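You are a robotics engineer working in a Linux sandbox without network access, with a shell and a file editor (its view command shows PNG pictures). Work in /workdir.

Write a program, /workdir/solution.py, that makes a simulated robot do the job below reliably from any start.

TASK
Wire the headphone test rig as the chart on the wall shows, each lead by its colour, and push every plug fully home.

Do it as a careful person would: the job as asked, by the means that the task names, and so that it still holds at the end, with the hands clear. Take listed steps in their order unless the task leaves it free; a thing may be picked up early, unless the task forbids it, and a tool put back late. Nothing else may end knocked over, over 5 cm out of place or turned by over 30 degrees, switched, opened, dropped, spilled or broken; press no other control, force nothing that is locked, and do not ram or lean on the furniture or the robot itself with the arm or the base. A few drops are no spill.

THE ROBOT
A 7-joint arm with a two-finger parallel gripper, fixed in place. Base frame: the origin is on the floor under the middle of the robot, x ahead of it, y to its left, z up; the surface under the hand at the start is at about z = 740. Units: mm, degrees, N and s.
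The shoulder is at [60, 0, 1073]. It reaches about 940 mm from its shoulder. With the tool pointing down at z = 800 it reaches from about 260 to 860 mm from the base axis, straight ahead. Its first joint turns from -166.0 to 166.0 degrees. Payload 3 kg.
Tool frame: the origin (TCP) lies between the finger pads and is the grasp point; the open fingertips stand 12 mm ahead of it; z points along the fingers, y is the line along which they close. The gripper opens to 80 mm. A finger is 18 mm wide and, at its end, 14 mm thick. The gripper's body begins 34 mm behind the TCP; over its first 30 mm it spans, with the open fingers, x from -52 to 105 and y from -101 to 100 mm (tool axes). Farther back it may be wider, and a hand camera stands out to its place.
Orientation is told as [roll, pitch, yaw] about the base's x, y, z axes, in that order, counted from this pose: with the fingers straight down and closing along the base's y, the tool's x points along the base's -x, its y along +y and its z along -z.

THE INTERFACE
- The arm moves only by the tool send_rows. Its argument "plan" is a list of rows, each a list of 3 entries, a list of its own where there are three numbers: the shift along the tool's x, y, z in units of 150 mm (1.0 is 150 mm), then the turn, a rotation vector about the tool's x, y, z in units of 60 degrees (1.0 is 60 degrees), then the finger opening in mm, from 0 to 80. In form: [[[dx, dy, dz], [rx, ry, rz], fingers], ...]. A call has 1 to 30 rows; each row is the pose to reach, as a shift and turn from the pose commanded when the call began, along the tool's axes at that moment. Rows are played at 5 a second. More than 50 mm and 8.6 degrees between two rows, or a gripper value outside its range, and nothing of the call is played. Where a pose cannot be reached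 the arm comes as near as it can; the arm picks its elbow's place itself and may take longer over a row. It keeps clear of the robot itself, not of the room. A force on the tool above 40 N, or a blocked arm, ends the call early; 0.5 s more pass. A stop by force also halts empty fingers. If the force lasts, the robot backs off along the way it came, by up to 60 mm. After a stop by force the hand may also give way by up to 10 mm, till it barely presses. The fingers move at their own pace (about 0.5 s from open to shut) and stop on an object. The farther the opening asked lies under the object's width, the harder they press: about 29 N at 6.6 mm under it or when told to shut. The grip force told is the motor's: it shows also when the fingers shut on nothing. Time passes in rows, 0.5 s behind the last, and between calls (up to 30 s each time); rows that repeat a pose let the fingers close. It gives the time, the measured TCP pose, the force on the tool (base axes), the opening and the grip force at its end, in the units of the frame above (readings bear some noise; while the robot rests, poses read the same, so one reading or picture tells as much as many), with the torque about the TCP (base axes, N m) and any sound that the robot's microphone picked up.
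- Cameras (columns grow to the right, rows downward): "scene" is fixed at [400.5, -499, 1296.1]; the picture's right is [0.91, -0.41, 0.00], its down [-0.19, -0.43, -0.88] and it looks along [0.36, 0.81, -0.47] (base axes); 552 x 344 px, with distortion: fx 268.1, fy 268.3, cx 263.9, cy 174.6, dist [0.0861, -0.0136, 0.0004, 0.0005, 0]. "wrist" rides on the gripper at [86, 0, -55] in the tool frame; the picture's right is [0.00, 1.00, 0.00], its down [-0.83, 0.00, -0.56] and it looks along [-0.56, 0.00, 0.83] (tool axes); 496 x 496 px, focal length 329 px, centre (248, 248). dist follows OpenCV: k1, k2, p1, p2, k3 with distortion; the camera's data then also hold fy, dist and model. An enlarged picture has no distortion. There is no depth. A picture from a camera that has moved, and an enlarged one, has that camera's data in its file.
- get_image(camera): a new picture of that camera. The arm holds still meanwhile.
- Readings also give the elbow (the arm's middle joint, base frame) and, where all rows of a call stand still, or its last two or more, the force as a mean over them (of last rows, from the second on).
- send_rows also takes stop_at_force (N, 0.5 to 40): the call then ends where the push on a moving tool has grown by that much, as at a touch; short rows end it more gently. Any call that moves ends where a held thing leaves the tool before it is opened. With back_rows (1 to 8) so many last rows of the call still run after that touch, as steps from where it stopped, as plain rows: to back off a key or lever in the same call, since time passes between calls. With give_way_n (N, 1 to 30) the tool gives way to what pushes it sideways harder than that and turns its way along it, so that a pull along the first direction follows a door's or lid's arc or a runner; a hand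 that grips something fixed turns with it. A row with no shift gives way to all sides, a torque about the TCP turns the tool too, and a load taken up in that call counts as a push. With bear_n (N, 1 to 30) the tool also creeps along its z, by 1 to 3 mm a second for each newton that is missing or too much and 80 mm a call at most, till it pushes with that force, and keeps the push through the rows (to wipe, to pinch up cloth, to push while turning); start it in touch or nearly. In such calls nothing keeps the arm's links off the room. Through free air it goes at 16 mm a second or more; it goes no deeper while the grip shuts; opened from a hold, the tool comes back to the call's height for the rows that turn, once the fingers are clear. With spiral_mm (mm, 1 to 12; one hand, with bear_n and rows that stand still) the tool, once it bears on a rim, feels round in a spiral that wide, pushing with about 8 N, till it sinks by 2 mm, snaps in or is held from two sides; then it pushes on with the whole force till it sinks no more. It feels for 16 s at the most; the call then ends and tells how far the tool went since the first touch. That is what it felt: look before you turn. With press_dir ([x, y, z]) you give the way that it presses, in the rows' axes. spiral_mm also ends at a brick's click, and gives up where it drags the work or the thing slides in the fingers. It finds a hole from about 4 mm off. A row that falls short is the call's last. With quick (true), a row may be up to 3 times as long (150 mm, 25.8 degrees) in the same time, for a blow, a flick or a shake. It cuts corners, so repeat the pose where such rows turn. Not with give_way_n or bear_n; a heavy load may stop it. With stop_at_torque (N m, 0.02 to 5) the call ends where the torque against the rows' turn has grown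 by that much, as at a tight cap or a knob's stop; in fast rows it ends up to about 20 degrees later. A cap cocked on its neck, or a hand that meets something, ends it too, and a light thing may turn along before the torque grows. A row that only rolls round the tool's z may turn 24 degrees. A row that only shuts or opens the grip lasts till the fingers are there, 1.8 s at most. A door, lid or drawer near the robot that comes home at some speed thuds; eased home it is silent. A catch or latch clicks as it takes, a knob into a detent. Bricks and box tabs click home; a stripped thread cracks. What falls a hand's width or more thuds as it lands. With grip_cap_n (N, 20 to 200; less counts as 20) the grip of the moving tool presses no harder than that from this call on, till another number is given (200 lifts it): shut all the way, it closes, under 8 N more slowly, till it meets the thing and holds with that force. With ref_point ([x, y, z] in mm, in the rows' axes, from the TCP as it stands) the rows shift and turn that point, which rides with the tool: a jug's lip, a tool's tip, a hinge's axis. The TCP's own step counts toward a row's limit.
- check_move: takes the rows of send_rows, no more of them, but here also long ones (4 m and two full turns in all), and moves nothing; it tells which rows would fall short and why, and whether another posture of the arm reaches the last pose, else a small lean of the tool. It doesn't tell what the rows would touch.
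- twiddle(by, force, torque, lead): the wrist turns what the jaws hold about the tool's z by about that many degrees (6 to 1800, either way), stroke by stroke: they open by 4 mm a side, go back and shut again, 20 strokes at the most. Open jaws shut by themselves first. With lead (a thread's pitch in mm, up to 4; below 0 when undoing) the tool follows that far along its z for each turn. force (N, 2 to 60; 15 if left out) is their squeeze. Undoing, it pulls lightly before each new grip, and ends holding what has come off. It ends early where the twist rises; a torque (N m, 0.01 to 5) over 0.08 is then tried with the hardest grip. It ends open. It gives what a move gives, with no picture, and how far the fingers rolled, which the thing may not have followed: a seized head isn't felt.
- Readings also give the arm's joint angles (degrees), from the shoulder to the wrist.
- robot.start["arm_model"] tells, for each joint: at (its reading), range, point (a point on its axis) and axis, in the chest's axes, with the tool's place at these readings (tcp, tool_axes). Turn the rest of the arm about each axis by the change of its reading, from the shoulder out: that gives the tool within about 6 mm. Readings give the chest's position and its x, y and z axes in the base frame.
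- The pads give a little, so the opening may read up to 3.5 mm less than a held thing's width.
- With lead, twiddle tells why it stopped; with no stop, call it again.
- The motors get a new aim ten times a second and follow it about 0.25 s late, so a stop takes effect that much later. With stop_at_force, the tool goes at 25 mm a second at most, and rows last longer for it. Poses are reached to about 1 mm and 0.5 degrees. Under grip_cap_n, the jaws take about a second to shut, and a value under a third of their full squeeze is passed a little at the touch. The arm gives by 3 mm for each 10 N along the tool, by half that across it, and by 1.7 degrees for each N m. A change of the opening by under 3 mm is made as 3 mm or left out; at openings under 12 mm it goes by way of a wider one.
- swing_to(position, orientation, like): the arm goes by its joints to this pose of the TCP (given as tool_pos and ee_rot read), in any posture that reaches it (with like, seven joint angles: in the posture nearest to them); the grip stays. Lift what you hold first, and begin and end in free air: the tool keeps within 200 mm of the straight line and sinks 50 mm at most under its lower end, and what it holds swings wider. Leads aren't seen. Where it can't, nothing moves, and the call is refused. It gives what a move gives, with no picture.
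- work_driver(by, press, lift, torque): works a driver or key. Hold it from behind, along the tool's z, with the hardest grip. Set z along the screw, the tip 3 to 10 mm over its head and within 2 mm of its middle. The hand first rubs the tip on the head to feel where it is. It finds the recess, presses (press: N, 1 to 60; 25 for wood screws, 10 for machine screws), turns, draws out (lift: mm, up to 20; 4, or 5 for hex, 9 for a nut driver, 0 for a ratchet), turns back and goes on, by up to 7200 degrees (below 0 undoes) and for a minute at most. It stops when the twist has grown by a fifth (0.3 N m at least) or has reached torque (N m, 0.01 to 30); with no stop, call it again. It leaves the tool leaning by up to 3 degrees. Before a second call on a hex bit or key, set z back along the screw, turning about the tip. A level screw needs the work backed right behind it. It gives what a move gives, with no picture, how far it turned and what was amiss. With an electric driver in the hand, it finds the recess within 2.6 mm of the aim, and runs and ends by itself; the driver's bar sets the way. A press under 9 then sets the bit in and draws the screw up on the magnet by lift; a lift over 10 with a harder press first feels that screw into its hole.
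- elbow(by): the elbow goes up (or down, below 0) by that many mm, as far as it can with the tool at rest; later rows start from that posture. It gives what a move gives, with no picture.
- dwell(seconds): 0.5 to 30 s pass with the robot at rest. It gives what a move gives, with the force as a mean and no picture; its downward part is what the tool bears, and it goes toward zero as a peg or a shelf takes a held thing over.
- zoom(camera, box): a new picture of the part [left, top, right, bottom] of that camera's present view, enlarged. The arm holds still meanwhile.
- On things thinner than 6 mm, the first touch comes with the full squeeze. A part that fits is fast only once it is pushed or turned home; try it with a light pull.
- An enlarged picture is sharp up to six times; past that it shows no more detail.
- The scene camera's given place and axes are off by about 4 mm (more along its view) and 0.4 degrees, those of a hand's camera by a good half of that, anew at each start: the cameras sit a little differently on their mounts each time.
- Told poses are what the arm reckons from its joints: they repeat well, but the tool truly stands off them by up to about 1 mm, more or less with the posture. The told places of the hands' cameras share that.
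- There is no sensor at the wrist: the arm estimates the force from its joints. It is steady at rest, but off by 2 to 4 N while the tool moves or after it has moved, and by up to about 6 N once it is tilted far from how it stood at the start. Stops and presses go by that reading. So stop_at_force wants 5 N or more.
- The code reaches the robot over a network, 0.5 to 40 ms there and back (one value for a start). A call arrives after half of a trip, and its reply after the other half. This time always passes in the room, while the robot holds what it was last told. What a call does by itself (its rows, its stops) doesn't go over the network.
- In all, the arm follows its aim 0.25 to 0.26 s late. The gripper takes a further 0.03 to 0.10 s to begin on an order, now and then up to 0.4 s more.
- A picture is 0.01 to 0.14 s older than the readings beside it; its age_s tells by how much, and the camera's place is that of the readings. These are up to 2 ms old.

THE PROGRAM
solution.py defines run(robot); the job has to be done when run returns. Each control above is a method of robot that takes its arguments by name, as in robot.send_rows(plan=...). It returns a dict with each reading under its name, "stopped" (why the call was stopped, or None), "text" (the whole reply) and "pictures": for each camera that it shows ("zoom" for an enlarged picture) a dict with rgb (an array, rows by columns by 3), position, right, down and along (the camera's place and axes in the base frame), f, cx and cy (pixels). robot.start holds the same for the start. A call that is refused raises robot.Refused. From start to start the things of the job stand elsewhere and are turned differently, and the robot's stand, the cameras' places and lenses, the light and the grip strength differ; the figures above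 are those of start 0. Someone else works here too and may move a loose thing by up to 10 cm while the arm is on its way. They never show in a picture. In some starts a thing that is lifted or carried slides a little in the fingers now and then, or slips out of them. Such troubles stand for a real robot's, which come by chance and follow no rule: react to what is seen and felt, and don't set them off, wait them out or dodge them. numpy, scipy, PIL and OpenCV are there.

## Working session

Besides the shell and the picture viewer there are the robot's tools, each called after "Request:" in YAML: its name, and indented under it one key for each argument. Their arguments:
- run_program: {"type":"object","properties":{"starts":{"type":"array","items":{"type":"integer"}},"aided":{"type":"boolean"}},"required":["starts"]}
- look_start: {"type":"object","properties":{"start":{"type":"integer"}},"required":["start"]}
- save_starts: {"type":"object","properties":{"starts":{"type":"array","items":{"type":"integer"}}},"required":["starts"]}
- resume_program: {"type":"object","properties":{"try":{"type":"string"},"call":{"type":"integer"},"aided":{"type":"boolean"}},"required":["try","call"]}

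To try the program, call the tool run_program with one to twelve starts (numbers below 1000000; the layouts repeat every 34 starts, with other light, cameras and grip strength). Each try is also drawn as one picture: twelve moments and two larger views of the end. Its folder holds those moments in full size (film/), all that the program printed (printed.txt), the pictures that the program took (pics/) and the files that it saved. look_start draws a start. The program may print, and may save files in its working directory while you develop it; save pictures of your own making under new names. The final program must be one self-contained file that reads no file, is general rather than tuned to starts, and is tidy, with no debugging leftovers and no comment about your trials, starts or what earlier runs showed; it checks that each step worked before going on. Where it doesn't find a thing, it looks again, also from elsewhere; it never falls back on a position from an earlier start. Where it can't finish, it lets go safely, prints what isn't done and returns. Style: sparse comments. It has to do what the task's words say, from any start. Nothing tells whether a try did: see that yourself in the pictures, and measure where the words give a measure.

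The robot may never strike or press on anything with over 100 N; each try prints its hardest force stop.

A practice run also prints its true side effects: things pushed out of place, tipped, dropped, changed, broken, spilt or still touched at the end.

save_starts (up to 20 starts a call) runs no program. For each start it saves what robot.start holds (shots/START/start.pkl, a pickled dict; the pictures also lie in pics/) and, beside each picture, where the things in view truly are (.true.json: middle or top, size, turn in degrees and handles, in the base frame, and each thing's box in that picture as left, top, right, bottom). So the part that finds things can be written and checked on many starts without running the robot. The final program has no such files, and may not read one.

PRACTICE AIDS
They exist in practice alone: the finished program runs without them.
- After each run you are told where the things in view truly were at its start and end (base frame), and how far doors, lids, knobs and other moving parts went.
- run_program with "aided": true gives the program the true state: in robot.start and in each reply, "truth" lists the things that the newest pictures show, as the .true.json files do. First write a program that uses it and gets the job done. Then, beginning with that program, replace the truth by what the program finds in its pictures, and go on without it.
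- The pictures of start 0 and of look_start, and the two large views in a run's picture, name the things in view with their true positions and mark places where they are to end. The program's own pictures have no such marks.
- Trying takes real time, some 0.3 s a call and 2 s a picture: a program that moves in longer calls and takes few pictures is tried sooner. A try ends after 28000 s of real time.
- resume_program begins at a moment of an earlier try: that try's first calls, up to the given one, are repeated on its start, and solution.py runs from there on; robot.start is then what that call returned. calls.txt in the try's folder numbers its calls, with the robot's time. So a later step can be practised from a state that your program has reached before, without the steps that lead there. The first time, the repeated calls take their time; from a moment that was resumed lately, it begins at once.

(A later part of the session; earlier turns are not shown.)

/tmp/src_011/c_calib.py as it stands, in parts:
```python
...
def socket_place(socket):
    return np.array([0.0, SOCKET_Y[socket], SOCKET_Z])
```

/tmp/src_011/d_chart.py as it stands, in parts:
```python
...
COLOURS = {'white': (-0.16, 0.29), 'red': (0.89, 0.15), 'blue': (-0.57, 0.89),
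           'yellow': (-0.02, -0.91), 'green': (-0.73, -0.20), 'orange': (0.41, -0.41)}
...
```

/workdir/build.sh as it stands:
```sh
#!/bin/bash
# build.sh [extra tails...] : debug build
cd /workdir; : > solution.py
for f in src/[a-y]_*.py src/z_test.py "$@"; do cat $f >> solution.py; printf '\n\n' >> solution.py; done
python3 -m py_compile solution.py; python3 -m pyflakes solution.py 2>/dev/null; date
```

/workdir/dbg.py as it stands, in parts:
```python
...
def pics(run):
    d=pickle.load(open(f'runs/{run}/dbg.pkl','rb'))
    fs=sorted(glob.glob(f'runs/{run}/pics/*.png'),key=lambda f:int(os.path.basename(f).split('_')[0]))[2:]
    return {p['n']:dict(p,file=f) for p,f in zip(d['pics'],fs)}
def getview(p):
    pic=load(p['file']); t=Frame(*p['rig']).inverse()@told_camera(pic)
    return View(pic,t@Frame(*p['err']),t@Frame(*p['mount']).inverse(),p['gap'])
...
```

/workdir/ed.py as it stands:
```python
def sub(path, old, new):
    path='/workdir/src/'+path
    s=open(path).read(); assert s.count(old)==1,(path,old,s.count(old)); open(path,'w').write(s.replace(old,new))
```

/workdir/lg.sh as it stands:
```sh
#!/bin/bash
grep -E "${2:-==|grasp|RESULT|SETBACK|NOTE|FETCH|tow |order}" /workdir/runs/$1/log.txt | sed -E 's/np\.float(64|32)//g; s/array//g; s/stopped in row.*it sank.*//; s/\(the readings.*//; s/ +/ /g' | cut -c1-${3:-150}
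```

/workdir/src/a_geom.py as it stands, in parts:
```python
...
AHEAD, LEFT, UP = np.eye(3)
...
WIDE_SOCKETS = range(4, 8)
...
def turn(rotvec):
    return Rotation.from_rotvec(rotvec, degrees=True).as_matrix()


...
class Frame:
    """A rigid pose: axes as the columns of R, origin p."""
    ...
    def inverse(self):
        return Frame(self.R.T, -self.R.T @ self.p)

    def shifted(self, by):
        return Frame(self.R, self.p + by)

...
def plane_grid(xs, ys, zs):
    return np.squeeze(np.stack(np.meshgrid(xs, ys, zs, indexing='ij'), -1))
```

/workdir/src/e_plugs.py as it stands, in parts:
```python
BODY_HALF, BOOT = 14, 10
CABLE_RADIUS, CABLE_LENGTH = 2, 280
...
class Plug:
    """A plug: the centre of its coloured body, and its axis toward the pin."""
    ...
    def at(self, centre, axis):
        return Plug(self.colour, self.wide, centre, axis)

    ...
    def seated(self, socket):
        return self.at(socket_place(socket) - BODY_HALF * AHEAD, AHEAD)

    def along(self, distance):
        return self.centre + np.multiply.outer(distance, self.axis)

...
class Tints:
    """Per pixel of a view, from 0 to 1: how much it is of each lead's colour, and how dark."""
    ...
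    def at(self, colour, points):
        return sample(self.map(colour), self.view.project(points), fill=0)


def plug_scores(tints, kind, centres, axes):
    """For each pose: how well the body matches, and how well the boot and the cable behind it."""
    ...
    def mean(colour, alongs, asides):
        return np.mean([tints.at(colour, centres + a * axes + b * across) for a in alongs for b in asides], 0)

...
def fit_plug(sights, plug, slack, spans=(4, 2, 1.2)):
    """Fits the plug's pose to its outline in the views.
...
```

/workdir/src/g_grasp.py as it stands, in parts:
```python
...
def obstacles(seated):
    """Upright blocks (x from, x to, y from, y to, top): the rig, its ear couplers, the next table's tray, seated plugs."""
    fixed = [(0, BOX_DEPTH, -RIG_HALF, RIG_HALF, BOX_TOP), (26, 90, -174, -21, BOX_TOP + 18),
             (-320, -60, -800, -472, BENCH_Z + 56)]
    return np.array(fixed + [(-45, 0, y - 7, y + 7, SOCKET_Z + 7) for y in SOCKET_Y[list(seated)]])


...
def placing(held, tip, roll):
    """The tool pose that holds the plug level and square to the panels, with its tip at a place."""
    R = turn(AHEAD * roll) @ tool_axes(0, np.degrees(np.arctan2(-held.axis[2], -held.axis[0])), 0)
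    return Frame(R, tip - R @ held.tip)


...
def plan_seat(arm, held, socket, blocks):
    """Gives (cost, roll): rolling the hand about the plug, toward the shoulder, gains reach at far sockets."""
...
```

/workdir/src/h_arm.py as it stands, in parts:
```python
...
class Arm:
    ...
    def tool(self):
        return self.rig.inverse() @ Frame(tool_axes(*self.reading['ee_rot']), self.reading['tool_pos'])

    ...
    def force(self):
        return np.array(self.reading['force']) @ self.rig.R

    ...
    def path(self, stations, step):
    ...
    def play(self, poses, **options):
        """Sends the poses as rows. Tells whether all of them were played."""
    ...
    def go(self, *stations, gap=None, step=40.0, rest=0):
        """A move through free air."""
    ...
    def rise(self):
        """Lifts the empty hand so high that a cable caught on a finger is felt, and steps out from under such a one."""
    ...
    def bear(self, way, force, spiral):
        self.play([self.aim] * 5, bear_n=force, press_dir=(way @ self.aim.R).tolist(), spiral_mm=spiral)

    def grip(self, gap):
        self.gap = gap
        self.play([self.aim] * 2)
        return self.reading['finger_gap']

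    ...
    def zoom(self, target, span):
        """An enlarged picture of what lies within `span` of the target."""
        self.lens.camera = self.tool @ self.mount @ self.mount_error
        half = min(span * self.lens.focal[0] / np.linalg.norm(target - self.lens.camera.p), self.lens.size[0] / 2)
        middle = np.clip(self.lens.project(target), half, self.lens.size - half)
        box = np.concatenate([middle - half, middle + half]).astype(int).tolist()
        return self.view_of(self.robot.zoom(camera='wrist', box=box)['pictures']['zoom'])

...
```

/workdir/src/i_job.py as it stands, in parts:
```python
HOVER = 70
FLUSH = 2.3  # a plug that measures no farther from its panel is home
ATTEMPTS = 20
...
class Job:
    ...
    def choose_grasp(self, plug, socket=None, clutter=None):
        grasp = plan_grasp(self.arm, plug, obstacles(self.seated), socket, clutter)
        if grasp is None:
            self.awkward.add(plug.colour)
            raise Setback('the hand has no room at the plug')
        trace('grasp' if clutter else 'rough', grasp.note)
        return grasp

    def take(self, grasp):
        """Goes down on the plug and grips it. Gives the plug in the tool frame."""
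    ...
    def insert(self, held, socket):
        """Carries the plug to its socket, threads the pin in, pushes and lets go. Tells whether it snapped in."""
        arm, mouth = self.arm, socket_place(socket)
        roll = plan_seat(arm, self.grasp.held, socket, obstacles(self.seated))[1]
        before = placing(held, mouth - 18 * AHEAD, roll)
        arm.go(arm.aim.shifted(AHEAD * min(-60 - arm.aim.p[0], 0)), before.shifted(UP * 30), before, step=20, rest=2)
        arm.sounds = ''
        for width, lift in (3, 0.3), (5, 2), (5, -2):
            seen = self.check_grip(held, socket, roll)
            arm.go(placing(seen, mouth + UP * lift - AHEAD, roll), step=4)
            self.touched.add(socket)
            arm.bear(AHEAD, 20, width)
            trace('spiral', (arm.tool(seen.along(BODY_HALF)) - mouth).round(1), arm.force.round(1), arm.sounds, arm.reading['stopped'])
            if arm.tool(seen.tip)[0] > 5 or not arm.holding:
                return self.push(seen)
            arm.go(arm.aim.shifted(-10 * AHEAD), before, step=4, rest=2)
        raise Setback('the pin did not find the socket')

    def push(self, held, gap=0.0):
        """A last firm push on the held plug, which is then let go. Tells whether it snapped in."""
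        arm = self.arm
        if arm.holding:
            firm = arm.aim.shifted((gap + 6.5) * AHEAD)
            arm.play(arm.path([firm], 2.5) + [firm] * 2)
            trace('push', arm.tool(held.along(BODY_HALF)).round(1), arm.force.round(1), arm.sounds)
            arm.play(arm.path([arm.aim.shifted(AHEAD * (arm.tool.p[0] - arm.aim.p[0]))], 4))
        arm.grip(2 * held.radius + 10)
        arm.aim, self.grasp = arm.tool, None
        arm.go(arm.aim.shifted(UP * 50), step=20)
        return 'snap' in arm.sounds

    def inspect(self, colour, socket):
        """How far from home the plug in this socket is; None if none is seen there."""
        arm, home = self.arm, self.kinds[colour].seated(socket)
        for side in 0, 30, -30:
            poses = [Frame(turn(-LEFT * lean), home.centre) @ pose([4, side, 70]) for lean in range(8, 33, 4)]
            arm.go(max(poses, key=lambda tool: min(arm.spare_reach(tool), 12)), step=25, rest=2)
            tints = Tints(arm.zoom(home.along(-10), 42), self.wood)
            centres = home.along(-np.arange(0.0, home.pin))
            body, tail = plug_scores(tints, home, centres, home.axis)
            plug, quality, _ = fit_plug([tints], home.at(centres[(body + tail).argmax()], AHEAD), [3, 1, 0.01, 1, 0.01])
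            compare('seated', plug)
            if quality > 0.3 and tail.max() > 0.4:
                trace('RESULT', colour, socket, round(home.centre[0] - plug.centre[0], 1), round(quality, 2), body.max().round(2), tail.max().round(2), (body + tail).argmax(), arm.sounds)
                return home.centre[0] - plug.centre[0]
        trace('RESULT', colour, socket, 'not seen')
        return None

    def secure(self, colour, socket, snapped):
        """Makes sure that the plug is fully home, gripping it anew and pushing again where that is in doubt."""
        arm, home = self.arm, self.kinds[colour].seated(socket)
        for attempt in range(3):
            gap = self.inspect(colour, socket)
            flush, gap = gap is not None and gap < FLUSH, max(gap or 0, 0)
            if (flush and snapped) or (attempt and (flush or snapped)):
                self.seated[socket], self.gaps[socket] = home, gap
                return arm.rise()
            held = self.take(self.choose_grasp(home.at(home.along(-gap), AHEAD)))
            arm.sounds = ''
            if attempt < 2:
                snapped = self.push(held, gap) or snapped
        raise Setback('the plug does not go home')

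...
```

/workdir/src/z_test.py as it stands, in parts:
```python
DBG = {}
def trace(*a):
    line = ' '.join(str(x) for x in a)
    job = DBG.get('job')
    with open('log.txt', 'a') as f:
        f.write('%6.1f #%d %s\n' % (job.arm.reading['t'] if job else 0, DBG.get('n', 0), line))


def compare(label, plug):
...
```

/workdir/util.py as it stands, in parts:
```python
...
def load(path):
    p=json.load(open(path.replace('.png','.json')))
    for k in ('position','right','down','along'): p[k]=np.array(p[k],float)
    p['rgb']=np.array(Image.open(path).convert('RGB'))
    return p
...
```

View /workdir/view/m.png

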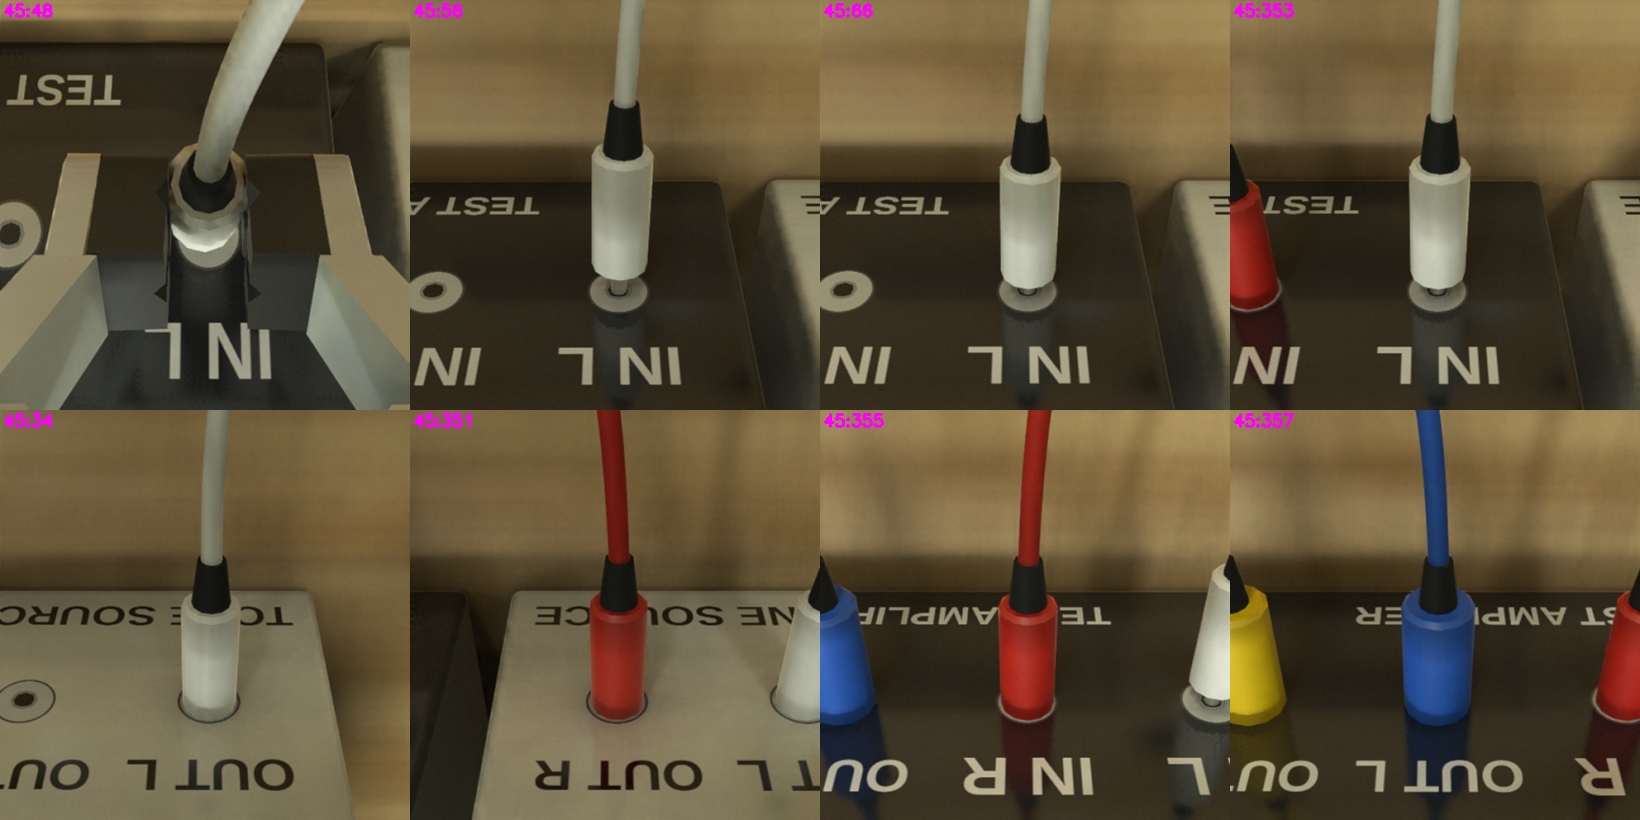

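```bash
cd /workdir && cat dbg.py | head -40; cat > t_gap.py <<'E'
from dbg import *
import re
rows=[]
for d in sorted(glob.glob('runs/01[2-9]_start*')+glob.glob('runs/02*_start*')):
    run=os.path.basename(d)
    if not os.path.exists(d+'/dbg.pkl') or run.startswith('016'): continue
    try: P=pics(run)
    except Exception as e: print(run,e); continue
    prev=''; 
    for l in open(d+'/log.txt'):
        if ' RESULT ' in l:
            w=l.split(); n=int(w[1][1:]); col=w[3]; s=int(w[4])
            if n not in P: continue
            rig=Frame(*P[n]['rig']); true=None
            home=Plug(col,s in WIDE_SOCKETS).seated(s)
            for t in P[n]['truth'] or []:
                if t['name']==col+' plug':
                    c=rig.inverse()(t['centre'])-AHEAD*(10 if home.wide else 2)
                    if abs(c[1]-home.centre[1])<6 and abs(c[2]-785)<6: true=home.centre[0]-c[0]
            rows.append(dict(run=run,n=n,col=col,s=s,old=None if 'not seen' in l else float(w[5]),true=true,snap='snap' in l,P=P[n]))
pickle.dump(rows,open('gaps.pkl','wb')); print(len(rows))
E
python3 t_gap.py
```

```text
import sys,glob,os
from util import *
def trace(*a): os.environ.get("V") and print(*a)
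def compare(*a): pass
for f in sorted(glob.glob('/workdir/src/[a-y]_*.py')): exec(open(f).read())
def pics(run):
    d=pickle.load(open(f'runs/{run}/dbg.pkl','rb'))
    fs=sorted(glob.glob(f'runs/{run}/pics/*.png'),key=lambda f:int(os.path.basename(f).split('_')[0]))[2:]
    return {p['n']:dict(p,file=f) for p,f in zip(d['pics'],fs)}
def getview(p):
    pic=load(p['file']); t=Frame(*p['rig']).inverse()@told_camera(pic)
    return View(pic,t@Frame(*p['err']),t@Frame(*p['mount']).inverse(),p['gap'])
def label(im,s,size):
    im=cv2.resize(im,(size,size),interpolation=cv2.INTER_AREA); cv2.putText(im,str(s),(3,16),0,0.55,(255,0,255),2); return im
if __name__=='__main__' and sys.argv[2] in('scans','grasps'):
    ims=pickle.load(open(f'runs/{sys.argv[1]}/dbg.pkl','rb'))[sys.argv[2]]
    if len(sys.argv)>3: ims=eval('ims[%s]'%sys.argv[3])
    if sys.argv[2]=='scans': montage(ims,4 if len(ims)>9 else 3,'view/m.png',(420,187) if len(ims)>9 else (550,245))
    else: montage(ims,7,'view/m.png')
elif __name__=='__main__':
    P=pics(sys.argv[1]); sel=sys.argv[2]; size=int(sys.argv[3]) if len(sys.argv)>3 else 330
    if sel=='full': ns=[n for n in P if P[n]['name']=='get_image' and n>14]
    elif '-' in sel: a,b=map(int,sel.split('-')); ns=[n for n in P if a<=n<=b]
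    else: ns=[int(x) for x in sel.split(',')]
    montage([label(load(P[n]['file'])['rgb'],n,size) for n in ns],min(len(ns),1660//size),'view/m.png')
957
```

```bash
cd /workdir && cat >> src/e_plugs.py <<'E'


def stand_off(tints, home):
    """How far a plug stands out of its socket, going by both ends of its black boot; None if no plug is there."""
    gaps, rear = np.arange(-3, home.pin, 0.1), -BODY_HALF - BOOT
    shifts = plane_grid(-gaps, np.arange(-3, 3.1, 0.5), [0])

    def share(colour, distances, height):
        probes = plane_grid(distances, (-1, 0, 1), [height]).reshape(-1, 1, 1, 3)
        return tints.at(colour, home.centre + shifts + probes).mean(0)

    steps = np.arange(0.25, 4, 0.5)
    boot = rear + np.arange(0.25, 7, 0.5)
    score = (share(home.colour, rear - steps, CABLE_RADIUS) + share('dark', boot, CABLE_RADIUS)
             + share(home.colour, rear + BOOT + steps, BOOT_RADIUS) - share(home.colour, boot, CABLE_RADIUS)) / 3
    stand_off.score = score.max()  # dbg
    return gaps[score.max(1).argmax()] if score.max() > 0.6 else None
E
sed -i 's/^BODY_HALF, BOOT = 14, 10/BODY_HALF, BOOT, BOOT_RADIUS = 14, 10, 4/' src/e_plugs.py
cat > t_gap2.py <<'E'
from dbg import *
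rows=pickle.load(open('gaps.pkl','rb'))
for r in rows:
    t=Tints(getview(r['P']),r['P']['wood']); home=Plug(r['col'],r['s'] in WIDE_SOCKETS).seated(r['s'])
    r['new']=stand_off(t,home); r['score']=float(stand_off.score)
f=lambda v:'None' if v is None else '%.1f'%v
for c in COLOURS:
    v=np.array([(r['new'],r['score']) for r in rows if r['col']==c and r['new'] is not None and r['old'] is not None and r['old']<2.3 and (r['true'] or 0)<2])
    print(c,len(v),np.percentile(v[:,0],[0,1,50,99,100]).round(1),np.percentile(v[:,1],[0,1,50]).round(2))
for r in rows:
    if r['new'] is None or r['old'] is None or r['new']>1.2 or r['old']>2 or (r['true'] or 0)>1.5 or r['new']<-2:
        print(r['run'],r['n'],r['col'],r['s'],'old',f(r['old']),'new',f(r['new']),'true',f(r['true']),r['snap'],round(r['score'],2))
E
python3 t_gap2.py
```

```text
white 152 [-1.5 -1.3  0.3  2.8  3.2] [0.89 0.9  1.  ]
red 144 [-1.6 -1.   0.2  1.6  2. ] [0.97 0.97 0.99]
blue 152 [-1.3 -1.1 -0.1  1.1  1.2] [0.99 0.99 1.  ]
yellow 155 [-1.6 -1.1  0.1  1.1  1.3] [0.94 0.94 0.98]
green 152 [-1.4 -1.4  0.   1.   1.4] [1. 1. 1.]
orange 155 [-1.4 -1.2  0.   2.   2.5] [0.93 0.94 0.99]
012_start2 53 white 2 old 1.3 new 1.6 true -0.1 True 0.99
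012_start2 176 red 3 old 1.4 new 1.2 true -0.1 True 1.0
012_start2 196 red 1 old 6.5 new 6.8 true 4.2 False 1.0
012_start2 206 red 1 old 1.8 new 2.0 true -0.0 True 1.0
012_start2 310 yellow 7 old 1.3 new 1.3 true 0.1 True 1.0
012_start2 314 red 1 old 1.6 new 1.9 true -0.0 True 1.0
012_start2 316 white 2 old 0.9 new 1.2 true -0.1 True 1.0
012_start4 33 white 0 old 0.9 new 1.2 true 1.1 True 0.98
012_start4 287 red 1 old 0.9 new 1.2 true 1.0 True 0.99
012_start7 33 white 0 old 2.2 new 2.2 true 0.7 True 1.0
012_start7 63 white 2 old 0.9 new 1.2 true -0.1 True 1.0
012_start7 105 green 10 old 1.3 new 1.4 true 0.7 True 1.0
012_start7 202 red 3 old 1.4 new 1.3 true 0.0 True 0.98
012_start7 255 blue 4 old 1.0 new 1.2 true 0.1 True 0.99
012_start7 314 red 3 old 1.2 new 1.2 true 0.0 True 0.98
014_start11 67 white 2 old 4.4 new 4.7 true 3.7 False 0.96
014_start15 141 orange 9 old 1.2 new 1.4 true -0.2 True 0.99
014_start15 315 orange 11 old 1.1 new 1.2 true None True 0.99
014_start22 257 red 3 old 1.4 new 1.3 true -0.1 True 1.0
014_start22 310 white 0 old 1.4 new 1.2 true 0.2 True 0.96
015_start13 165 orange 9 old None new None true None False 0.25
015_start13 188 orange 9 old 7.9 new 9.4 true None False 0.99
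015_start13 197 orange 9 old 6.1 new 6.4 true None False 0.97
015_start13 206 orange 9 old 0.6 new 1.6 true None True 0.97
015_start13 270 white 0 old 6.6 new 6.8 true 5.1 False 0.99
015_start13 279 white 0 old 1.9 new 2.1 true 0.8 True 1.0
015_start13 299 white 2 old 0.4 new 5.8 true 4.2 False 1.0
015_start13 308 white 2 old 0.0 new 3.0 true 1.4 True 1.0
015_start13 605 red 3 old 1.3 new 1.2 true 0.6 True 1.0
015_start13 607 white 0 old 1.5 new 1.7 true 0.8 True 0.99
015_start13 611 white 2 old 0.1 new 2.7 true 1.4 True 1.0
015_start13 623 orange 9 old 2.1 new 2.4 true 0.9 True 0.95
015_start13 625 orange 9 old 2.1 new 2.5 true 0.9 True 0.95
015_start13 640 white 0 old 1.9 new 2.1 true 0.8 False 1.0
015_start13 642 red 1 old 1.1 new 1.2 true 0.0 False 1.0
015_start13 644 white 2 old 0.6 new 3.2 true 1.4 False 1.0
015_start14 101 white 2 old 5.7 new 9.2 true 7.5 False 1.0
015_start14 110 white 2 old 7.2 new 7.4 true 6.1 False 1.0
015_start14 119 white 2 old -0.4 new 6.0 true 4.7 False 1.0
015_start16 247 green 10 old None new None true None False 0.21
015_start6 618 red 3 old 0.9 new 0.9 true 1.7 True 1.0
015_start6 624 red 3 old 1.0 new 1.0 true 1.7 True 1.0
015_start6 626 blue 4 old 3.3 new 3.4 true 4.1 True 0.99
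015_start6 628 blue 4 old 3.3 new 3.3 true 4.1 True 0.99
015_start6 657 red 3 old 0.7 new 0.6 true 1.7 False 1.0
015_start9 393 red 3 old 8.2 new 9.0 true 7.7 False 0.99
015_start9 402 red 3 old 6.4 new 6.7 true 6.3 False 0.99
017_start17 90 orange 11 old None new None true None False 0.04
017_start17 114 orange 11 old None new None true None False 0.01
017_start17 168 orange 11 old None new None true None False 0.02
017_start17 194 orange 11 old None new None true None False 0.06
017_start17 227 orange 11 old None new None true None False 0.01
017_start17 253 orange 11 old None new None true None False 0.07
017_start17 324 orange 11 old None new None true None False 0.14
017_start17 376 orange 11 old None new None true None False 0.22
017_start20 578 white 2 old -1.0 new 1.4 true 1.6 True 1.0
017_start42 137 white 2 old 0.0 new 5.5 true 4.0 False 1.0
017_start53 314 red 3 old 5.1 new 5.2 true 4.1 False 0.99
017_start53 464 orange 9 old 2.9 new 3.1 true None True 0.99
017_start53 466 orange 9 old 2.9 new 3.1 true None True 1.0
017_start53 484 orange 11 old None new None true None False 0.29
017_start53 490 orange 11 old None new None true None False 0.24
017_start6 599 red 3 old 9.6 new 10.2 true 8.1 False 1.0
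017_start6 609 red 3 old 6.8 new 7.0 true 5.9 False 1.0
017_start6 658 red 3 old None new None true None False 0.2
017_start6 690 red 3 old None new None true None False 0.21
017_start6 724 red 3 old None new None true None False 0.22
017_start6 758 red 3 old None new None true None False 0.24
017_start6 794 red 3 old None new None true None False 0.22
017_start6 828 red 3 old None new None true None False 0.24
017_start6 856 red 3 old None new None true None False 0.22
017_start6 899 red 3 old None new None true None False 0.21
017_start6 925 red 3 old None new None true None False 0.22
017_start9 34 white 0 old 0.0 new 0.1 true 1.7 True 1.0
017_start9 97 white 2 old 0.4 new 0.6 true 1.5 True 1.0
017_start9 557 white 0 old 0.4 new 0.5 true 1.7 True 1.0
017_start9 561 white 2 old 0.2 new 0.4 true 1.5 True 1.0
019_start35 262 yellow 5 old 5.8 new 5.7 true 6.1 False 1.0
019_start36 119 blue 6 old 8.2 new 8.2 true 7.0 False 1.0
019_start36 129 blue 6 old 1.1 new 1.2 true -0.0 True 1.0
019_start44 248 blue 6 old 6.3 new 6.3 true 5.9 False 1.0
019_start45 56 white 2 old 9.3 new 9.4 true 7.5 False 1.0
019_start45 66 white 2 old -1.3 new 6.4 true 5.4 False 1.0
019_start45 353 white 2 old -1.5 new 6.3 true 5.4 True 1.0
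019_start54 102 orange 11 old 4.7 new 5.1 true 3.9 False 0.99
```

```bash
cd /workdir && cat > t_c.py <<'E'
import re,glob,numpy as np,collections
R=collections.defaultdict(list)
num=lambda s:[float(x) for x in re.findall(r'-?\d+\.?\d*',s)]
for d in sorted(glob.glob('runs/01[49]_start*')+glob.glob('runs/02*_start*')):
    prev=None
    for l in open(d+'/log.txt'):
        if ' == ' in l: w=l.split(); key=(w[3],w[4])
        if ' carried [' in l and 'err' in l: prev=num(l)
        if ' carried fit' in l and 'err' in l:
            v=num(l); L=44 if key[0] in('blue','yellow') else 28
            tipz=lambda v:v[9]+L*np.radians(v[6]-v[12])
            R[key].append((v[7],tipz(v),v[6]-v[12],prev[7],tipz(prev),prev[6]-prev[12]))
            if abs(v[6]-v[12])>3.5 or abs(prev[6]-prev[12])>3.5: print(d[5:],int(v[1]),key,np.round(R[key][-1],1))
for k,v in sorted(R.items()): v=np.array(v); print(k,len(v),'fit',v[:,:3].mean(0).round(1),v[:,:3].std(0).round(1),'prior',v[:,3:].mean(0).round(1),v[:,3:].std(0).round(1))
E
python3 t_c.py; grep -h " push " runs/019_start4[145]/log.txt | cut -c1-80 | head -24
```

```text
014_start11 59 ('white', '2') [ 3.6 -1.8 -4.8  1.9 -1.8 -4.8]
019_start45 48 ('white', '2') [ 2.   3.8  5.5 -1.9 -0.5  0. ]
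('blue', '4') 18 fit [-0.4  0.1 -0.1] [1.1 0.5 0.5] prior [ 0.2 -0.4 -0.1] [1.3 0.6 0.8]
('blue', '6') 18 fit [-0.7  0.4  0.1] [1.8 1.  0.8] prior [ 0.9 -0.3  0.1] [1.6 0.4 0.4]
('green', '10') 20 fit [ 0.3 -0.   0.2] [1.3 0.5 0.6] prior [ 0.3 -0.4 -0.2] [2.  0.7 0.7]
('green', '8') 18 fit [-1.  -0.  -0.1] [1.6 0.5 0.8] prior [-0.3 -0.1 -0.1] [1.8 0.7 1. ]
('orange', '11') 8 fit [0.  0.2 0.6] [2.6 0.6 0.7] prior [-0.9 -0.2  0.1] [2.  0.6 0.1]
('orange', '9') 10 fit [0.4 0.  0.7] [1.6 0.5 0.6] prior [-1.1 -0.7 -0.2] [2.2 0.6 0.5]
('red', '1') 18 fit [ 0.2 -0.1  0.4] [1.3 0.7 0.9] prior [-0.6 -0.3 -0. ] [2.1 0.6 0.8]
('red', '3') 18 fit [0.1 0.1 0.4] [1.  0.5 0.6] prior [ 0.3 -0.1  0. ] [1.  0.5 0.8]
('white', '0') 18 fit [0.4 0.3 0.8] [1.2 0.6 1.1] prior [ 0.1 -0.1  0. ] [1.5 0.5 0.9]
('white', '2') 18 fit [0.7 0.3 0.7] [1.5 1.2 2. ] prior [-0.4 -0.4 -0.4] [1.6 0.6 1.4]
('yellow', '5') 19 fit [-0.4 -0.   0.1] [2.3 0.8 0.5] prior [-0.7 -0.4 -0. ] [2.  0.7 0.5]
('yellow', '7') 18 fit [-0.6 -0.1 -0.1] [1.7 0.5 0.7] prior [ 0.1 -0.3  0.1] [1.3 0.4 0.5]
  83.8 #46 push [  -0.8 -119.   784.5] [-21.7   4.6   5. ] heard: snap
 116.9 #68 push [-4.000e-01 -2.312e+02  7.846e+02] [-21.7   6.1   5.5] heard: sn
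 153.8 #92 push [  1.6 272.7 783.6] [-21.6  -1.7   5.7] heard: snap
 188.2 #114 push [6.000e-01 1.606e+02 7.841e+02] [-19.3   0.2   3.8] heard: snap
 224.0 #138 push [ -2.   76.6 785.6] [-23.    0.4   2.9] heard: snap
 257.7 #160 push [ -2.8 -35.1 784.3] [-20.6   2.2   3.7] heard: snap
 329.2 #198 push [ -1.8  34.8 784.3] [-24.4   1.8   4.6] heard: snap
 365.7 #220 push [ -0.9 -77.6 784. ] [-22.3   3.8   5.5] heard: snap
 435.3 #258 push [2.000e-01 2.308e+02 7.833e+02] [-23.6   0.4   6. ] heard: snap
 469.6 #280 push [5.000e-01 1.185e+02 7.838e+02] [-22.8   1.6   6.1] heard: snap
 533.3 #314 push [ 3.000e-01 -1.614e+02  7.839e+02] [-21.9   5.4   4.3] heard: s
 565.5 #336 push [ 6.000e-01 -2.732e+02  7.838e+02] [-21.7   6.3   3.8] heard: s
  50.8 #29 push [  1.6 272.5 783.9] [-19.7  -1.3   5. ] heard: snap
  85.3 #51 push [  2.1 160.7 784.1] [-16.7  -0.6   5.1] heard: snap
 123.8 #77 push [ 5.000e-01 -2.734e+02  7.836e+02] [-22.7   8.3   3.7] heard: sn
 156.3 #99 push [   2.3 -161.2  783.8] [-20.1   5.7   5.8] heard: snap
 192.9 #123 push [ -1.  -77.4 784.8] [-21.2   3.8   5.9] heard: snap
 225.9 #145 push [6.00e-01 3.48e+01 7.84e+02] [-21.6   1.6   5.5] heard: snap
 291.3 #183 push [  1.1 118.7 784.1] [-19.2   1.2   3.8] heard: snap
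 325.6 #205 push [  2.8 230.6 782.9] [-19.4  -1.4   4.7] heard: snap
 399.0 #243 push [ -5.5 -35.8 785.8] [-8.8  2.6  1.6] 
 409.9 #253 push [  0.8 -35.2 784.9] [-17.5   1.9   3.7] heard: snap
 477.1 #290 push [  1.6  77.1 783.4] [-19.2   1.6   6.4] heard: snap
 541.2 #324 push [-1.000e-01 -1.191e+02  7.842e+02] [-20.1   4.7   4.8] heard: s
```

```bash
cd /workdir && cat > /tmp/e.py <<'E'
import sys; sys.path.insert(0,'/workdir')
from ed import sub
sub('h_arm.py', """    def grip(self, gap):
""", """    def wiggle(self, way, force):
        \"\"\"Keeps pushing while the tool goes round in small loops, which frees a cocked pin.\"\"\"
        angles = np.linspace(0, 4 * np.pi, 25)[1:]
        poses = [self.aim.shifted(np.sin(a / 4) * (3.5 * np.sin(a) * UP + 1.2 * np.cos(a) * LEFT)) for a in angles]
        self.play(poses, bear_n=force, press_dir=(way @ self.aim.R).tolist())
        trace('wiggle', (self.tool.p - self.aim.p).round(1), self.force.round(1), self.sounds, self.reading['text'].splitlines()[:2])
        self.aim = self.tool

    def grip(self, gap):
""")
sub('i_job.py', """        arm.go(arm.aim.shifted(AHEAD * min(-60 - arm.aim.p[0], 0)), before.shifted(UP * 30), before, step=20, rest=2)
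""", """        beside = before.shifted(13 * np.sign(arm.shoulder[1] - mouth[1]) * LEFT)  # the socket's ring would blur the plug's outline
        arm.go(arm.aim.shifted(AHEAD * min(-60 - arm.aim.p[0], 0)), before.shifted(UP * 30), before, beside, step=20, rest=2)
""")
sub('i_job.py', """            arm.go(placing(seen, mouth + UP * lift - AHEAD, roll), step=4)
""", """            arm.go(before, placing(seen, mouth + UP * lift - AHEAD, roll), step=4)
""")
sub('i_job.py', """            arm.go(arm.aim.shifted(-10 * AHEAD), before, step=4, rest=2)
""", """            arm.go(arm.aim.shifted(-10 * AHEAD), before, beside, step=4, rest=2)
""")
sub('i_job.py', """    def push(self, held, gap=0.0):""", """    def push(self, held):""")
sub('i_job.py', """        if arm.holding:
            firm = arm.aim.shifted((gap + 6.5) * AHEAD)
""", """        if arm.holding and 'snap' not in arm.sounds:
            arm.wiggle(AHEAD, 20)
        if arm.holding:
            firm = arm.aim.shifted(6.5 * AHEAD)
""")
sub('i_job.py', """            tints = Tints(arm.zoom(home.along(-10), 42), self.wood)
            centres = home.along(-np.arange(0.0, home.pin))
            body, tail = plug_scores(tints, home, centres, home.axis)
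            plug, quality, _ = fit_plug([tints], home.at(centres[(body + tail).argmax()], AHEAD), [3, 1, 0.01, 1, 0.01])
            compare('seated', plug)
            if quality > 0.3 and tail.max() > 0.4:
                trace('RESULT', colour, socket, round(home.centre[0] - plug.centre[0], 1), round(quality, 2), body.max().round(2), tail.max().round(2), (body + tail).argmax(), arm.sounds)
                return home.centre[0] - plug.centre[0]
""", """            gap = stand_off(Tints(arm.zoom(home.along(-10), 42), self.wood), home)
            if gap is not None:
                compare('seated', home.at(home.along(-gap), AHEAD))
                trace('RESULT', colour, socket, round(gap, 1), round(float(stand_off.score), 2), arm.sounds)
                return gap
""")
sub('i_job.py', """            flush, gap = gap is not None and gap < FLUSH, max(gap or 0, 0)
            if (flush and snapped) or (attempt and (flush or snapped)):
                self.seated[socket], self.gaps[socket] = home, gap
                return arm.rise()
            held = self.take(self.choose_grasp(home.at(home.along(-gap), AHEAD)))
            arm.sounds = ''
            if attempt < 2:
                snapped = self.push(held, gap) or snapped
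""", """            flush = snapped and attempt if gap is None else gap < FLUSH + min(attempt, 1)
            gap = max(gap or 0, 0)
            if flush and (snapped or attempt):
                self.seated[socket], self.gaps[socket] = home, gap
                return arm.rise()
            held = self.take(self.choose_grasp(home.at(home.along(-gap), AHEAD)))
            arm.sounds = ''
            if attempt < 2:
                snapped = self.push(held) or snapped
""")
sub('i_job.py', "FLUSH = 2.3  #", "FLUSH = 2.4  #")
E
python3 /tmp/e.py; cat > src/zz_exp.py <<'E'
_insert = Job.insert
_check = Job.check_grip


def exp_insert(self, held, socket):
    arm, mouth = self.arm, socket_place(socket)
    DBG['k'] = DBG.get('k', -1) + 1
    mode = DBG['k'] % 3
    trace('FAULT mode', mode, held.colour, socket)
    if mode == 0:
        roll = plan_seat(arm, self.grasp.held, socket, obstacles(self.seated))[1]
        before = placing(held, mouth - 18 * AHEAD, roll)
        arm.go(arm.aim.shifted(AHEAD * min(-60 - arm.aim.p[0], 0)), before.shifted(UP * 30), before, step=20, rest=2)
        arm.sounds = ''
        arm.go(placing(held, mouth - AHEAD, roll), step=4)
        self.touched.add(socket)
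        arm.bear(AHEAD, 6, 3)
        depth = arm.tool(held.tip)[0]
        arm.play(arm.path([arm.aim.shifted(AHEAD * (held.pin * 0.5 - depth))], 2))
        trace('FAULT partial', depth, arm.sounds)
        arm.grip(2 * held.radius + 10)
        arm.aim, self.grasp = arm.tool, None
        arm.go(arm.aim.shifted(UP * 50), step=20)
        arm.sounds = ''
        return False
    DBG['tilt'] = 5.5 if mode == 1 else -5.5
    return _insert(self, held, socket)


def exp_check(self, held, socket, roll):
    seen = _check(self, held, socket, roll)
    axis = turn(LEFT * DBG['tilt']) @ seen.axis
    return seen.at(seen.tip - axis * (BODY_HALF + seen.pin), axis)


Job.insert, Job.check_grip = exp_insert, exp_check
E
./build.sh src/zz_exp.py
```

```text
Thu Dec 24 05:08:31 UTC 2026
```

Request:
run_program:
  starts: [45,75,78]
  aided: true

```text
start 45: the program ran to its end; ended at 748 s after 414 calls; force stops 1, the hardest at 41 N; side effects: none; picture: runs/020_start45/film.png
truly, at the start (base frame, mm): white lead middle [482.0, 401.0, 743.0]; red lead middle [377.0, 568.0, 743.0]; blue lead middle [552.0, 170.0, 743.0]; blue plug middle [646.0, 225.0, 747.0], turned -46.0 degrees; yellow lead middle [580.0, 280.0, 743.0]; green lead middle [729.0, -12.0, 743.0]; green plug middle [769.0, 81.0, 746.0], turned -38.0 degrees; green plug middle [810.0, 49.0, 746.0], turned -38.0 degrees; orange lead middle [636.0, 85.0, 743.0]; orange plug middle [699.0, 164.0, 746.0], turned -54.0 degrees; orange plug middle [730.0, 122.0, 746.0], turned -54.0 degrees
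truly, at the end (base frame, mm): white lead middle [469.0, 477.0, 765.0]; white plug middle [575.0, 504.0, 785.0], turned -45.0 degrees; red lead middle [499.0, 447.0, 767.0]; red plug middle [526.0, 553.0, 784.0], turned -45.0 degrees; red plug middle [605.0, 474.0, 785.0], turned -45.0 degrees; blue lead middle [609.0, 338.0, 766.0]; blue plug middle [641.0, 450.0, 785.0], turned -45.0 degrees; blue plug middle [720.0, 371.0, 785.0], turned -45.0 degrees; yellow lead middle [634.0, 314.0, 765.0]; yellow plug middle [670.0, 420.0, 785.0], turned -45.0 degrees; yellow plug middle [750.0, 341.0, 785.0], turned -45.0 degrees; green lead middle [745.0, 201.0, 768.0]; green plug middle [774.0, 305.0, 785.0], turned -45.0 degrees; green plug middle [853.0, 226.0, 785.0], turned -46.0 degrees; orange lead middle [777.0, 169.0, 765.0]; orange plug middle [803.0, 276.0, 785.0], turned -45.0 degrees
seated 12

start 75: the program ran to its end; ended at 751 s after 427 calls; force stops 0; side effects: none; picture: runs/020_start75/film.png
truly, at the start (base frame, mm): white lead middle [465.0, -34.0, 743.0]; white plug middle [562.0, -5.0, 746.0], turned -88.0 degrees; white plug middle [564.0, -57.0, 746.0], turned -88.0 degrees; red lead middle [553.0, 34.0, 743.0]; red plug middle [644.0, 73.0, 746.0], turned -79.0 degrees; red plug middle [654.0, 22.0, 746.0], turned -79.0 degrees; blue lead middle [527.0, -177.0, 743.0]; blue plug middle [636.0, -164.0, 747.0], turned -97.0 degrees; blue plug middle [629.0, -216.0, 747.0], turned -97.0 degrees; yellow lead middle [544.0, -94.0, 743.0]; yellow plug middle [652.0, -71.0, 747.0], turned -94.0 degrees; yellow plug middle [648.0, -123.0, 747.0], turned -94.0 degrees; green lead middle [517.0, -477.0, 743.0]; green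 plug middle [610.0, -437.0, 746.0], turned -81.0 degrees; green plug middle [618.0, -488.0, 746.0], turned -81.0 degrees; orange lead middle [574.0, -333.0, 743.0]
truly, at the end (base frame, mm): white lead middle [620.0, 54.0, 765.0]; white plug middle [713.0, 111.0, 785.0], turned -90.0 degrees; white plug middle [713.0, -1.0, 785.0], turned -90.0 degrees; red lead middle [620.0, 15.0, 764.0]; red plug middle [713.0, 69.0, 785.0], turned -90.0 degrees; red plug middle [713.0, -43.0, 785.0], turned -90.0 degrees; blue lead middle [620.0, -143.0, 766.0]; blue plug middle [721.0, -85.0, 785.0], turned -90.0 degrees; blue plug middle [721.0, -197.0, 785.0], turned -90.0 degrees; yellow lead middle [620.0, -186.0, 764.0]; yellow plug middle [721.0, -127.0, 785.0], turned -90.0 degrees; yellow plug middle [721.0, -239.0, 785.0], turned -90.0 degrees; green lead middle [619.0, -337.0, 766.0]; green plug middle [713.0, -281.0, 785.0], turned -90.0 degrees; green plug middle [713.0, -393.0, 785.0], turned -90.0 degrees; orange lead middle [619.0, -378.0, 768.0]
seated 12

start 78: the program ran to its end; ended at 741 s after 415 calls; force stops 3, the hardest at 43 N; side effects: none; picture: runs/020_start78/film.png
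truly, at the start (base frame, mm): white lead middle [381.0, 301.0, 743.0]; white plug middle [468.0, 353.0, 746.0], turned -74.0 degrees; white plug middle [483.0, 302.0, 746.0], turned -74.0 degrees; red lead middle [293.0, 330.0, 743.0]; red plug middle [357.0, 409.0, 746.0], turned -54.0 degrees; red plug middle [387.0, 367.0, 746.0], turned -54.0 degrees; blue lead middle [598.0, 150.0, 743.0]; blue plug middle [677.0, 225.0, 747.0], turned -61.0 degrees; blue plug middle [703.0, 179.0, 747.0], turned -61.0 degrees; yellow lead middle [549.0, 246.0, 743.0]; yellow plug middle [608.0, 338.0, 747.0], turned -47.0 degrees; yellow plug middle [644.0, 300.0, 747.0], turned -47.0 degrees; green lead middle [788.0, 28.0, 743.0]; green plug middle [875.0, 80.0, 746.0], turned -74.0 degrees; green plug middle [889.0, 30.0, 746.0], turned -74.0 degrees; orange lead middle [698.0, 68.0, 743.0]
truly, at the end (base frame, mm): white lead middle [470.0, 407.0, 765.0]; white plug middle [496.0, 512.0, 785.0], turned -45.0 degrees; white plug middle [576.0, 433.0, 785.0], turned -45.0 degrees; red lead middle [501.0, 375.0, 767.0]; red plug middle [526.0, 482.0, 785.0], turned -45.0 degrees; red plug middle [605.0, 403.0, 785.0], turned -45.0 degrees; blue lead middle [609.0, 268.0, 765.0]; blue plug middle [641.0, 379.0, 785.0], turned -45.0 degrees; blue plug middle [720.0, 300.0, 785.0], turned -45.0 degrees; yellow lead middle [637.0, 239.0, 766.0]; yellow plug middle [670.0, 349.0, 785.0], turned -45.0 degrees; yellow plug middle [749.0, 270.0, 785.0], turned -45.0 degrees; green lead middle [748.0, 128.0, 767.0]; green plug middle [773.0, 235.0, 785.0], turned -45.0 degrees; green plug middle [853.0, 155.0, 785.0], turned -45.0 degrees; orange lead middle [777.0, 99.0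, 766.0]
seated 12
```

```bash
cd /workdir && for s in 45 78; do echo "-- $s"; ./lg.sh 020_start$s "FAULT|wiggle| push |RESULT|SETBACK|NOTE \[" 110 | awk '{n=substr($2,2)+0} n<385' | sed -E 's/heard: //; s/\[.t: .*//' | cut -c8-; done; grep -h wiggle runs/020_start45/log.txt | head -1 | cut -c1-500
```

```text
-- 45
24 FAULT mode 0 white 0
28 FAULT partial 8.902113672809286 
32 RESULT white 0 5.9 1.0 
37 NOTE ['snap'] None
37 wiggle [6.3 0.5 0.1] [-20.2 -1.7 4.3] snap 
38 push [ 3. 273.5 783.8] [-29.8 -1.7 6.3] snap
43 RESULT white 0 0.0 1.0 snap
55 FAULT mode 1 white 2
#60 push [ 0.8 161.5 786.4] [-19.4 -0.8 3. ] snap
#65 RESULT white 2 -0.2 1.0 snap
#81 FAULT mode 2 orange 11
#86 wiggle [ 0.3 -0.4 -0.8] [-22.7 6. 4.3] 
#87 NOTE ['snap'] None
#87 push [ 1.5 -273.5 780.8] [-16. 2.1 -1.7] snap
#92 RESULT orange 11 -1.0 1.0 snap
#104 FAULT mode 0 orange 9
#108 FAULT partial 7.899533997658587 
#112 RESULT orange 9 4.7 0.96 
#117 NOTE ['snap'] None
#117 wiggle [ 6.3 -0. -0.7] [-18.6 5.6 4.1] snap 
#118 push [ 5.6 -160.8 783.8] [-25.8 6.1 4. ] snap
#123 RESULT orange 9 0.4 0.95 snap
#139 FAULT mode 1 yellow 7
#144 push [ -0.8 -76.5 789.9] [-23.6 3.6 3.7] snap
#149 RESULT yellow 7 -1.2 0.95 snap
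#161 FAULT mode 2 yellow 5
#166 push [ -1.3 34.9 780.1] [-23.4 0.2 5. ] snap
#171 RESULT yellow 5 -0.4 0.96 snap
#201 FAULT mode 0 blue 4
#205 FAULT partial 18.717515866162273 
#209 RESULT blue 4 14.5 1.0 
#214 NOTE ['snap'] None
#214 wiggle [14.5 0.3 0.1] [-20.9 1.7 7.2] snap 
#215 push [ 2.2 77.3 784.3] [-34. 2. 8.5] snap
#220 RESULT blue 4 -0.4 1.0 snap
#232 FAULT mode 1 blue 6
#237 push [ -0. -34.8 788.6] [-22.3 3.2 5.5] snap
#242 RESULT blue 6 -0.6 0.99 snap
#270 FAULT mode 2 red 3
#275 push [ 2.1 119.1 780.6] [-23.8 -0.2 4.5] snap
#280 RESULT red 3 -0.4 0.98 snap
#292 FAULT mode 0 red 1
#296 FAULT partial 7.720696872201593 
#300 RESULT red 1 4.8 0.99 
#305 NOTE ['snap'] None
#305 wiggle [ 5.2 0.3 -1.1] [-19. 0.3 3.3] snap 
#306 push [ 4.5 231.3 783.4] [-28.8 -0.2 4.2] snap
#311 RESULT red 1 -0.1 0.98 snap
#316 SETBACK green the cable is not where it was seen
#341 FAULT mode 1 green 8
#346 wiggle [ 1.6 -0.4 0.1] [-20. 2. 3.5] 
#347 push [ -1.8 -118.9 786. ] [-32.3 5.7 7.4] 
#352 RESULT green 8 2.1 1.0 
#357 NOTE ['snap'] None
#357 wiggle [2.8 0. 0. ] [-21.6 5.3 5.9] snap 
#358 NOTE [] stopped in row 4: the force on the tool passed its limit at 41 N 
#358 push [ 1.9 -118.7 783.9] [-1.8 2.4 1.3] snap
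#363 RESULT green 8 0.0 1.0 snap
#375 FAULT mode 2 green 10
#380 wiggle [ 3. -0.4 -1.7] [-22.7 5.7 1.8] 
#381 NOTE ['snap'] None
#381 push [ 3. -231. 781.7] [-22.8 4.9 1.1] snap
-- 78
24 FAULT mode 0 white 0
28 FAULT partial 7.0839824764605055 
32 RESULT white 0 6.5 1.0 
37 NOTE ['snap'] None
37 wiggle [ 5.3 -0.3 0.2] [-19.2 -2.3 5.5] snap 
38 push [6.000e-01 2.728e+02 7.837e+02] [-33.7 -4.2 8.6] snap
43 RESULT white 0 2.0 1.0 snap
55 FAULT mode 1 white 2
#60 NOTE ['snap'] None
#60 wiggle [ 5.4 -0.1 -1.1] [-19.4 -0.8 3.3] snap 
#61 push [4.000e-01 1.611e+02 7.859e+02] [-36.1 1.9 5.9] snap
#66 RESULT white 2 1.1 1.0 snap
#82 FAULT mode 2 orange 11
#87 wiggle [ 0.4 -0.2 -0.9] [-19.7 6.6 4.7] 
#88 push [ -3.7 -272.8 780.8] [-24.9 5.5 2.1] 
#93 RESULT orange 11 6.3 0.94 
#98 NOTE ['snap'] None
#98 wiggle [ 4.8 -0.4 1.3] [-21.7 5.6 3.1] snap 
#99 NOTE [] stopped in row 4: the force on the tool passed its limit at 43 N 
#99 push [ -2. -273.5 785.3] [-6.2 1.9 0.9] snap
#104 RESULT orange 11 1.8 0.94 snap
#116 FAULT mode 0 orange 9
#120 FAULT partial 3.621059914060204 
#124 RESULT orange 9 7.4 0.96 
#129 NOTE ['snap'] None
#129 wiggle [ 6. -0.4 0.1] [-19.4 5.9 5.5] snap 
#130 push [ 4.000e-01 -1.614e+02 7.842e+02] [-32.7 7.6 8.1] snap
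#135 RESULT orange 9 2.1 0.95 snap
#149 FAULT mode 1 red 3
#154 push [-3.000e-01 1.189e+02 7.854e+02] [-9.8 1.6 2.1] snap
#159 RESULT red 3 1.6 0.98 snap
#171 FAULT mode 2 red 1
#176 NOTE ['snap'] None
#176 wiggle [ 5.9 -0.1 -1.2] [-17.9 0.4 2.5] snap 
#177 push [ 3.2 230.5 778.4] [-32.7 0.4 6. ] snap
#182 RESULT red 1 1.6 0.98 snap
#196 FAULT mode 0 blue 4
#200 FAULT partial 16.816054243927212 
#204 RESULT blue 4 13.7 1.0 
#209 NOTE ['snap'] None
#209 wiggle [13.6 -0.5 0.1] [-19.7 2.1 4.8] snap 
#210 push [-1.000e-01 7.670e+01 7.844e+02] [-37.1 1.4 9.5] snap
#215 RESULT blue 4 1.5 1.0 snap
#227 FAULT mode 1 blue 6
#232 push [ -4.3 -35.5 788.9] [-23.5 3.7 4.5] snap
#237 RESULT blue 6 0.9 1.0 snap
#265 FAULT mode 2 yellow 5
#270 wiggle [ 8. -0.6 -2.2] [-16.5 0.7 -0.3] 
#271 push [ -7.1 34.9 780.2] [-13.2 -0.2 -2.7] 
#276 RESULT yellow 5 4.7 0.95 
#281 NOTE ['snap'] None
#281 wiggle [ 4.6 -0.3 -0.6] [-19.2 1.2 4.4] snap 
#282 NOTE [] stopped in row 5: the force on the tool passed its limit at 40 N 
#282 push [-4.00e-01 3.46e+01 7.84e+02] [-3.9 1.6 1.6] snap
#287 RESULT yellow 5 0.9 0.94 snap
#299 FAULT mode 0 yellow 7
#303 FAULT partial 16.222955246008958 
#307 RESULT yellow 7 13.4 0.97 
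#312 NOTE ['snap'] None
#312 wiggle [12.2 -0.1 0. ] [-19.7 1.8 4.6] snap 
#313 push [ 0.9 -77.3 783.5] [-34.9 7.6 9.7] snap
#318 RESULT yellow 7 1.6 0.95 snap
#342 FAULT mode 1 green 8
#347 NOTE ['snap'] None
#347 wiggle [ 3.1 -0.6 -0.1] [-21.5 4.2 4.7] snap 
#348 NOTE [] stopped in row 4: the force on the tool passed its limit at 41 N 
#348 push [-1.000e-01 -1.190e+02 7.843e+02] [-6.2 1.9 2.4] snap
#353 RESULT green 8 1.8 1.0 snap
#365 FAULT mode 2 green 10
#370 wiggle [ 5.5 -0.4 -3.1] [-12.8 1.2 -1.4] 
#371 push [ -2.2 -231.5 781.3] [-11.7 -0.5 -2.4] 
#376 RESULT green 10 2.5 1.0 
#381 NOTE ['snap'] None
#381 wiggle [ 2.2 -0.2 -0.5] [-17.7 4. 3.1] snap 
#382 push [ 2.1 -231.3 783.4] [-34.5 9.5 4.4] snap
  65.3 #37 wiggle [6.3 0.5 0.1] [-20.2  -1.7   4.3] heard: snap ['t: 65.3', 'tool_pos: [491.8, 576.7, 790.8]']
```

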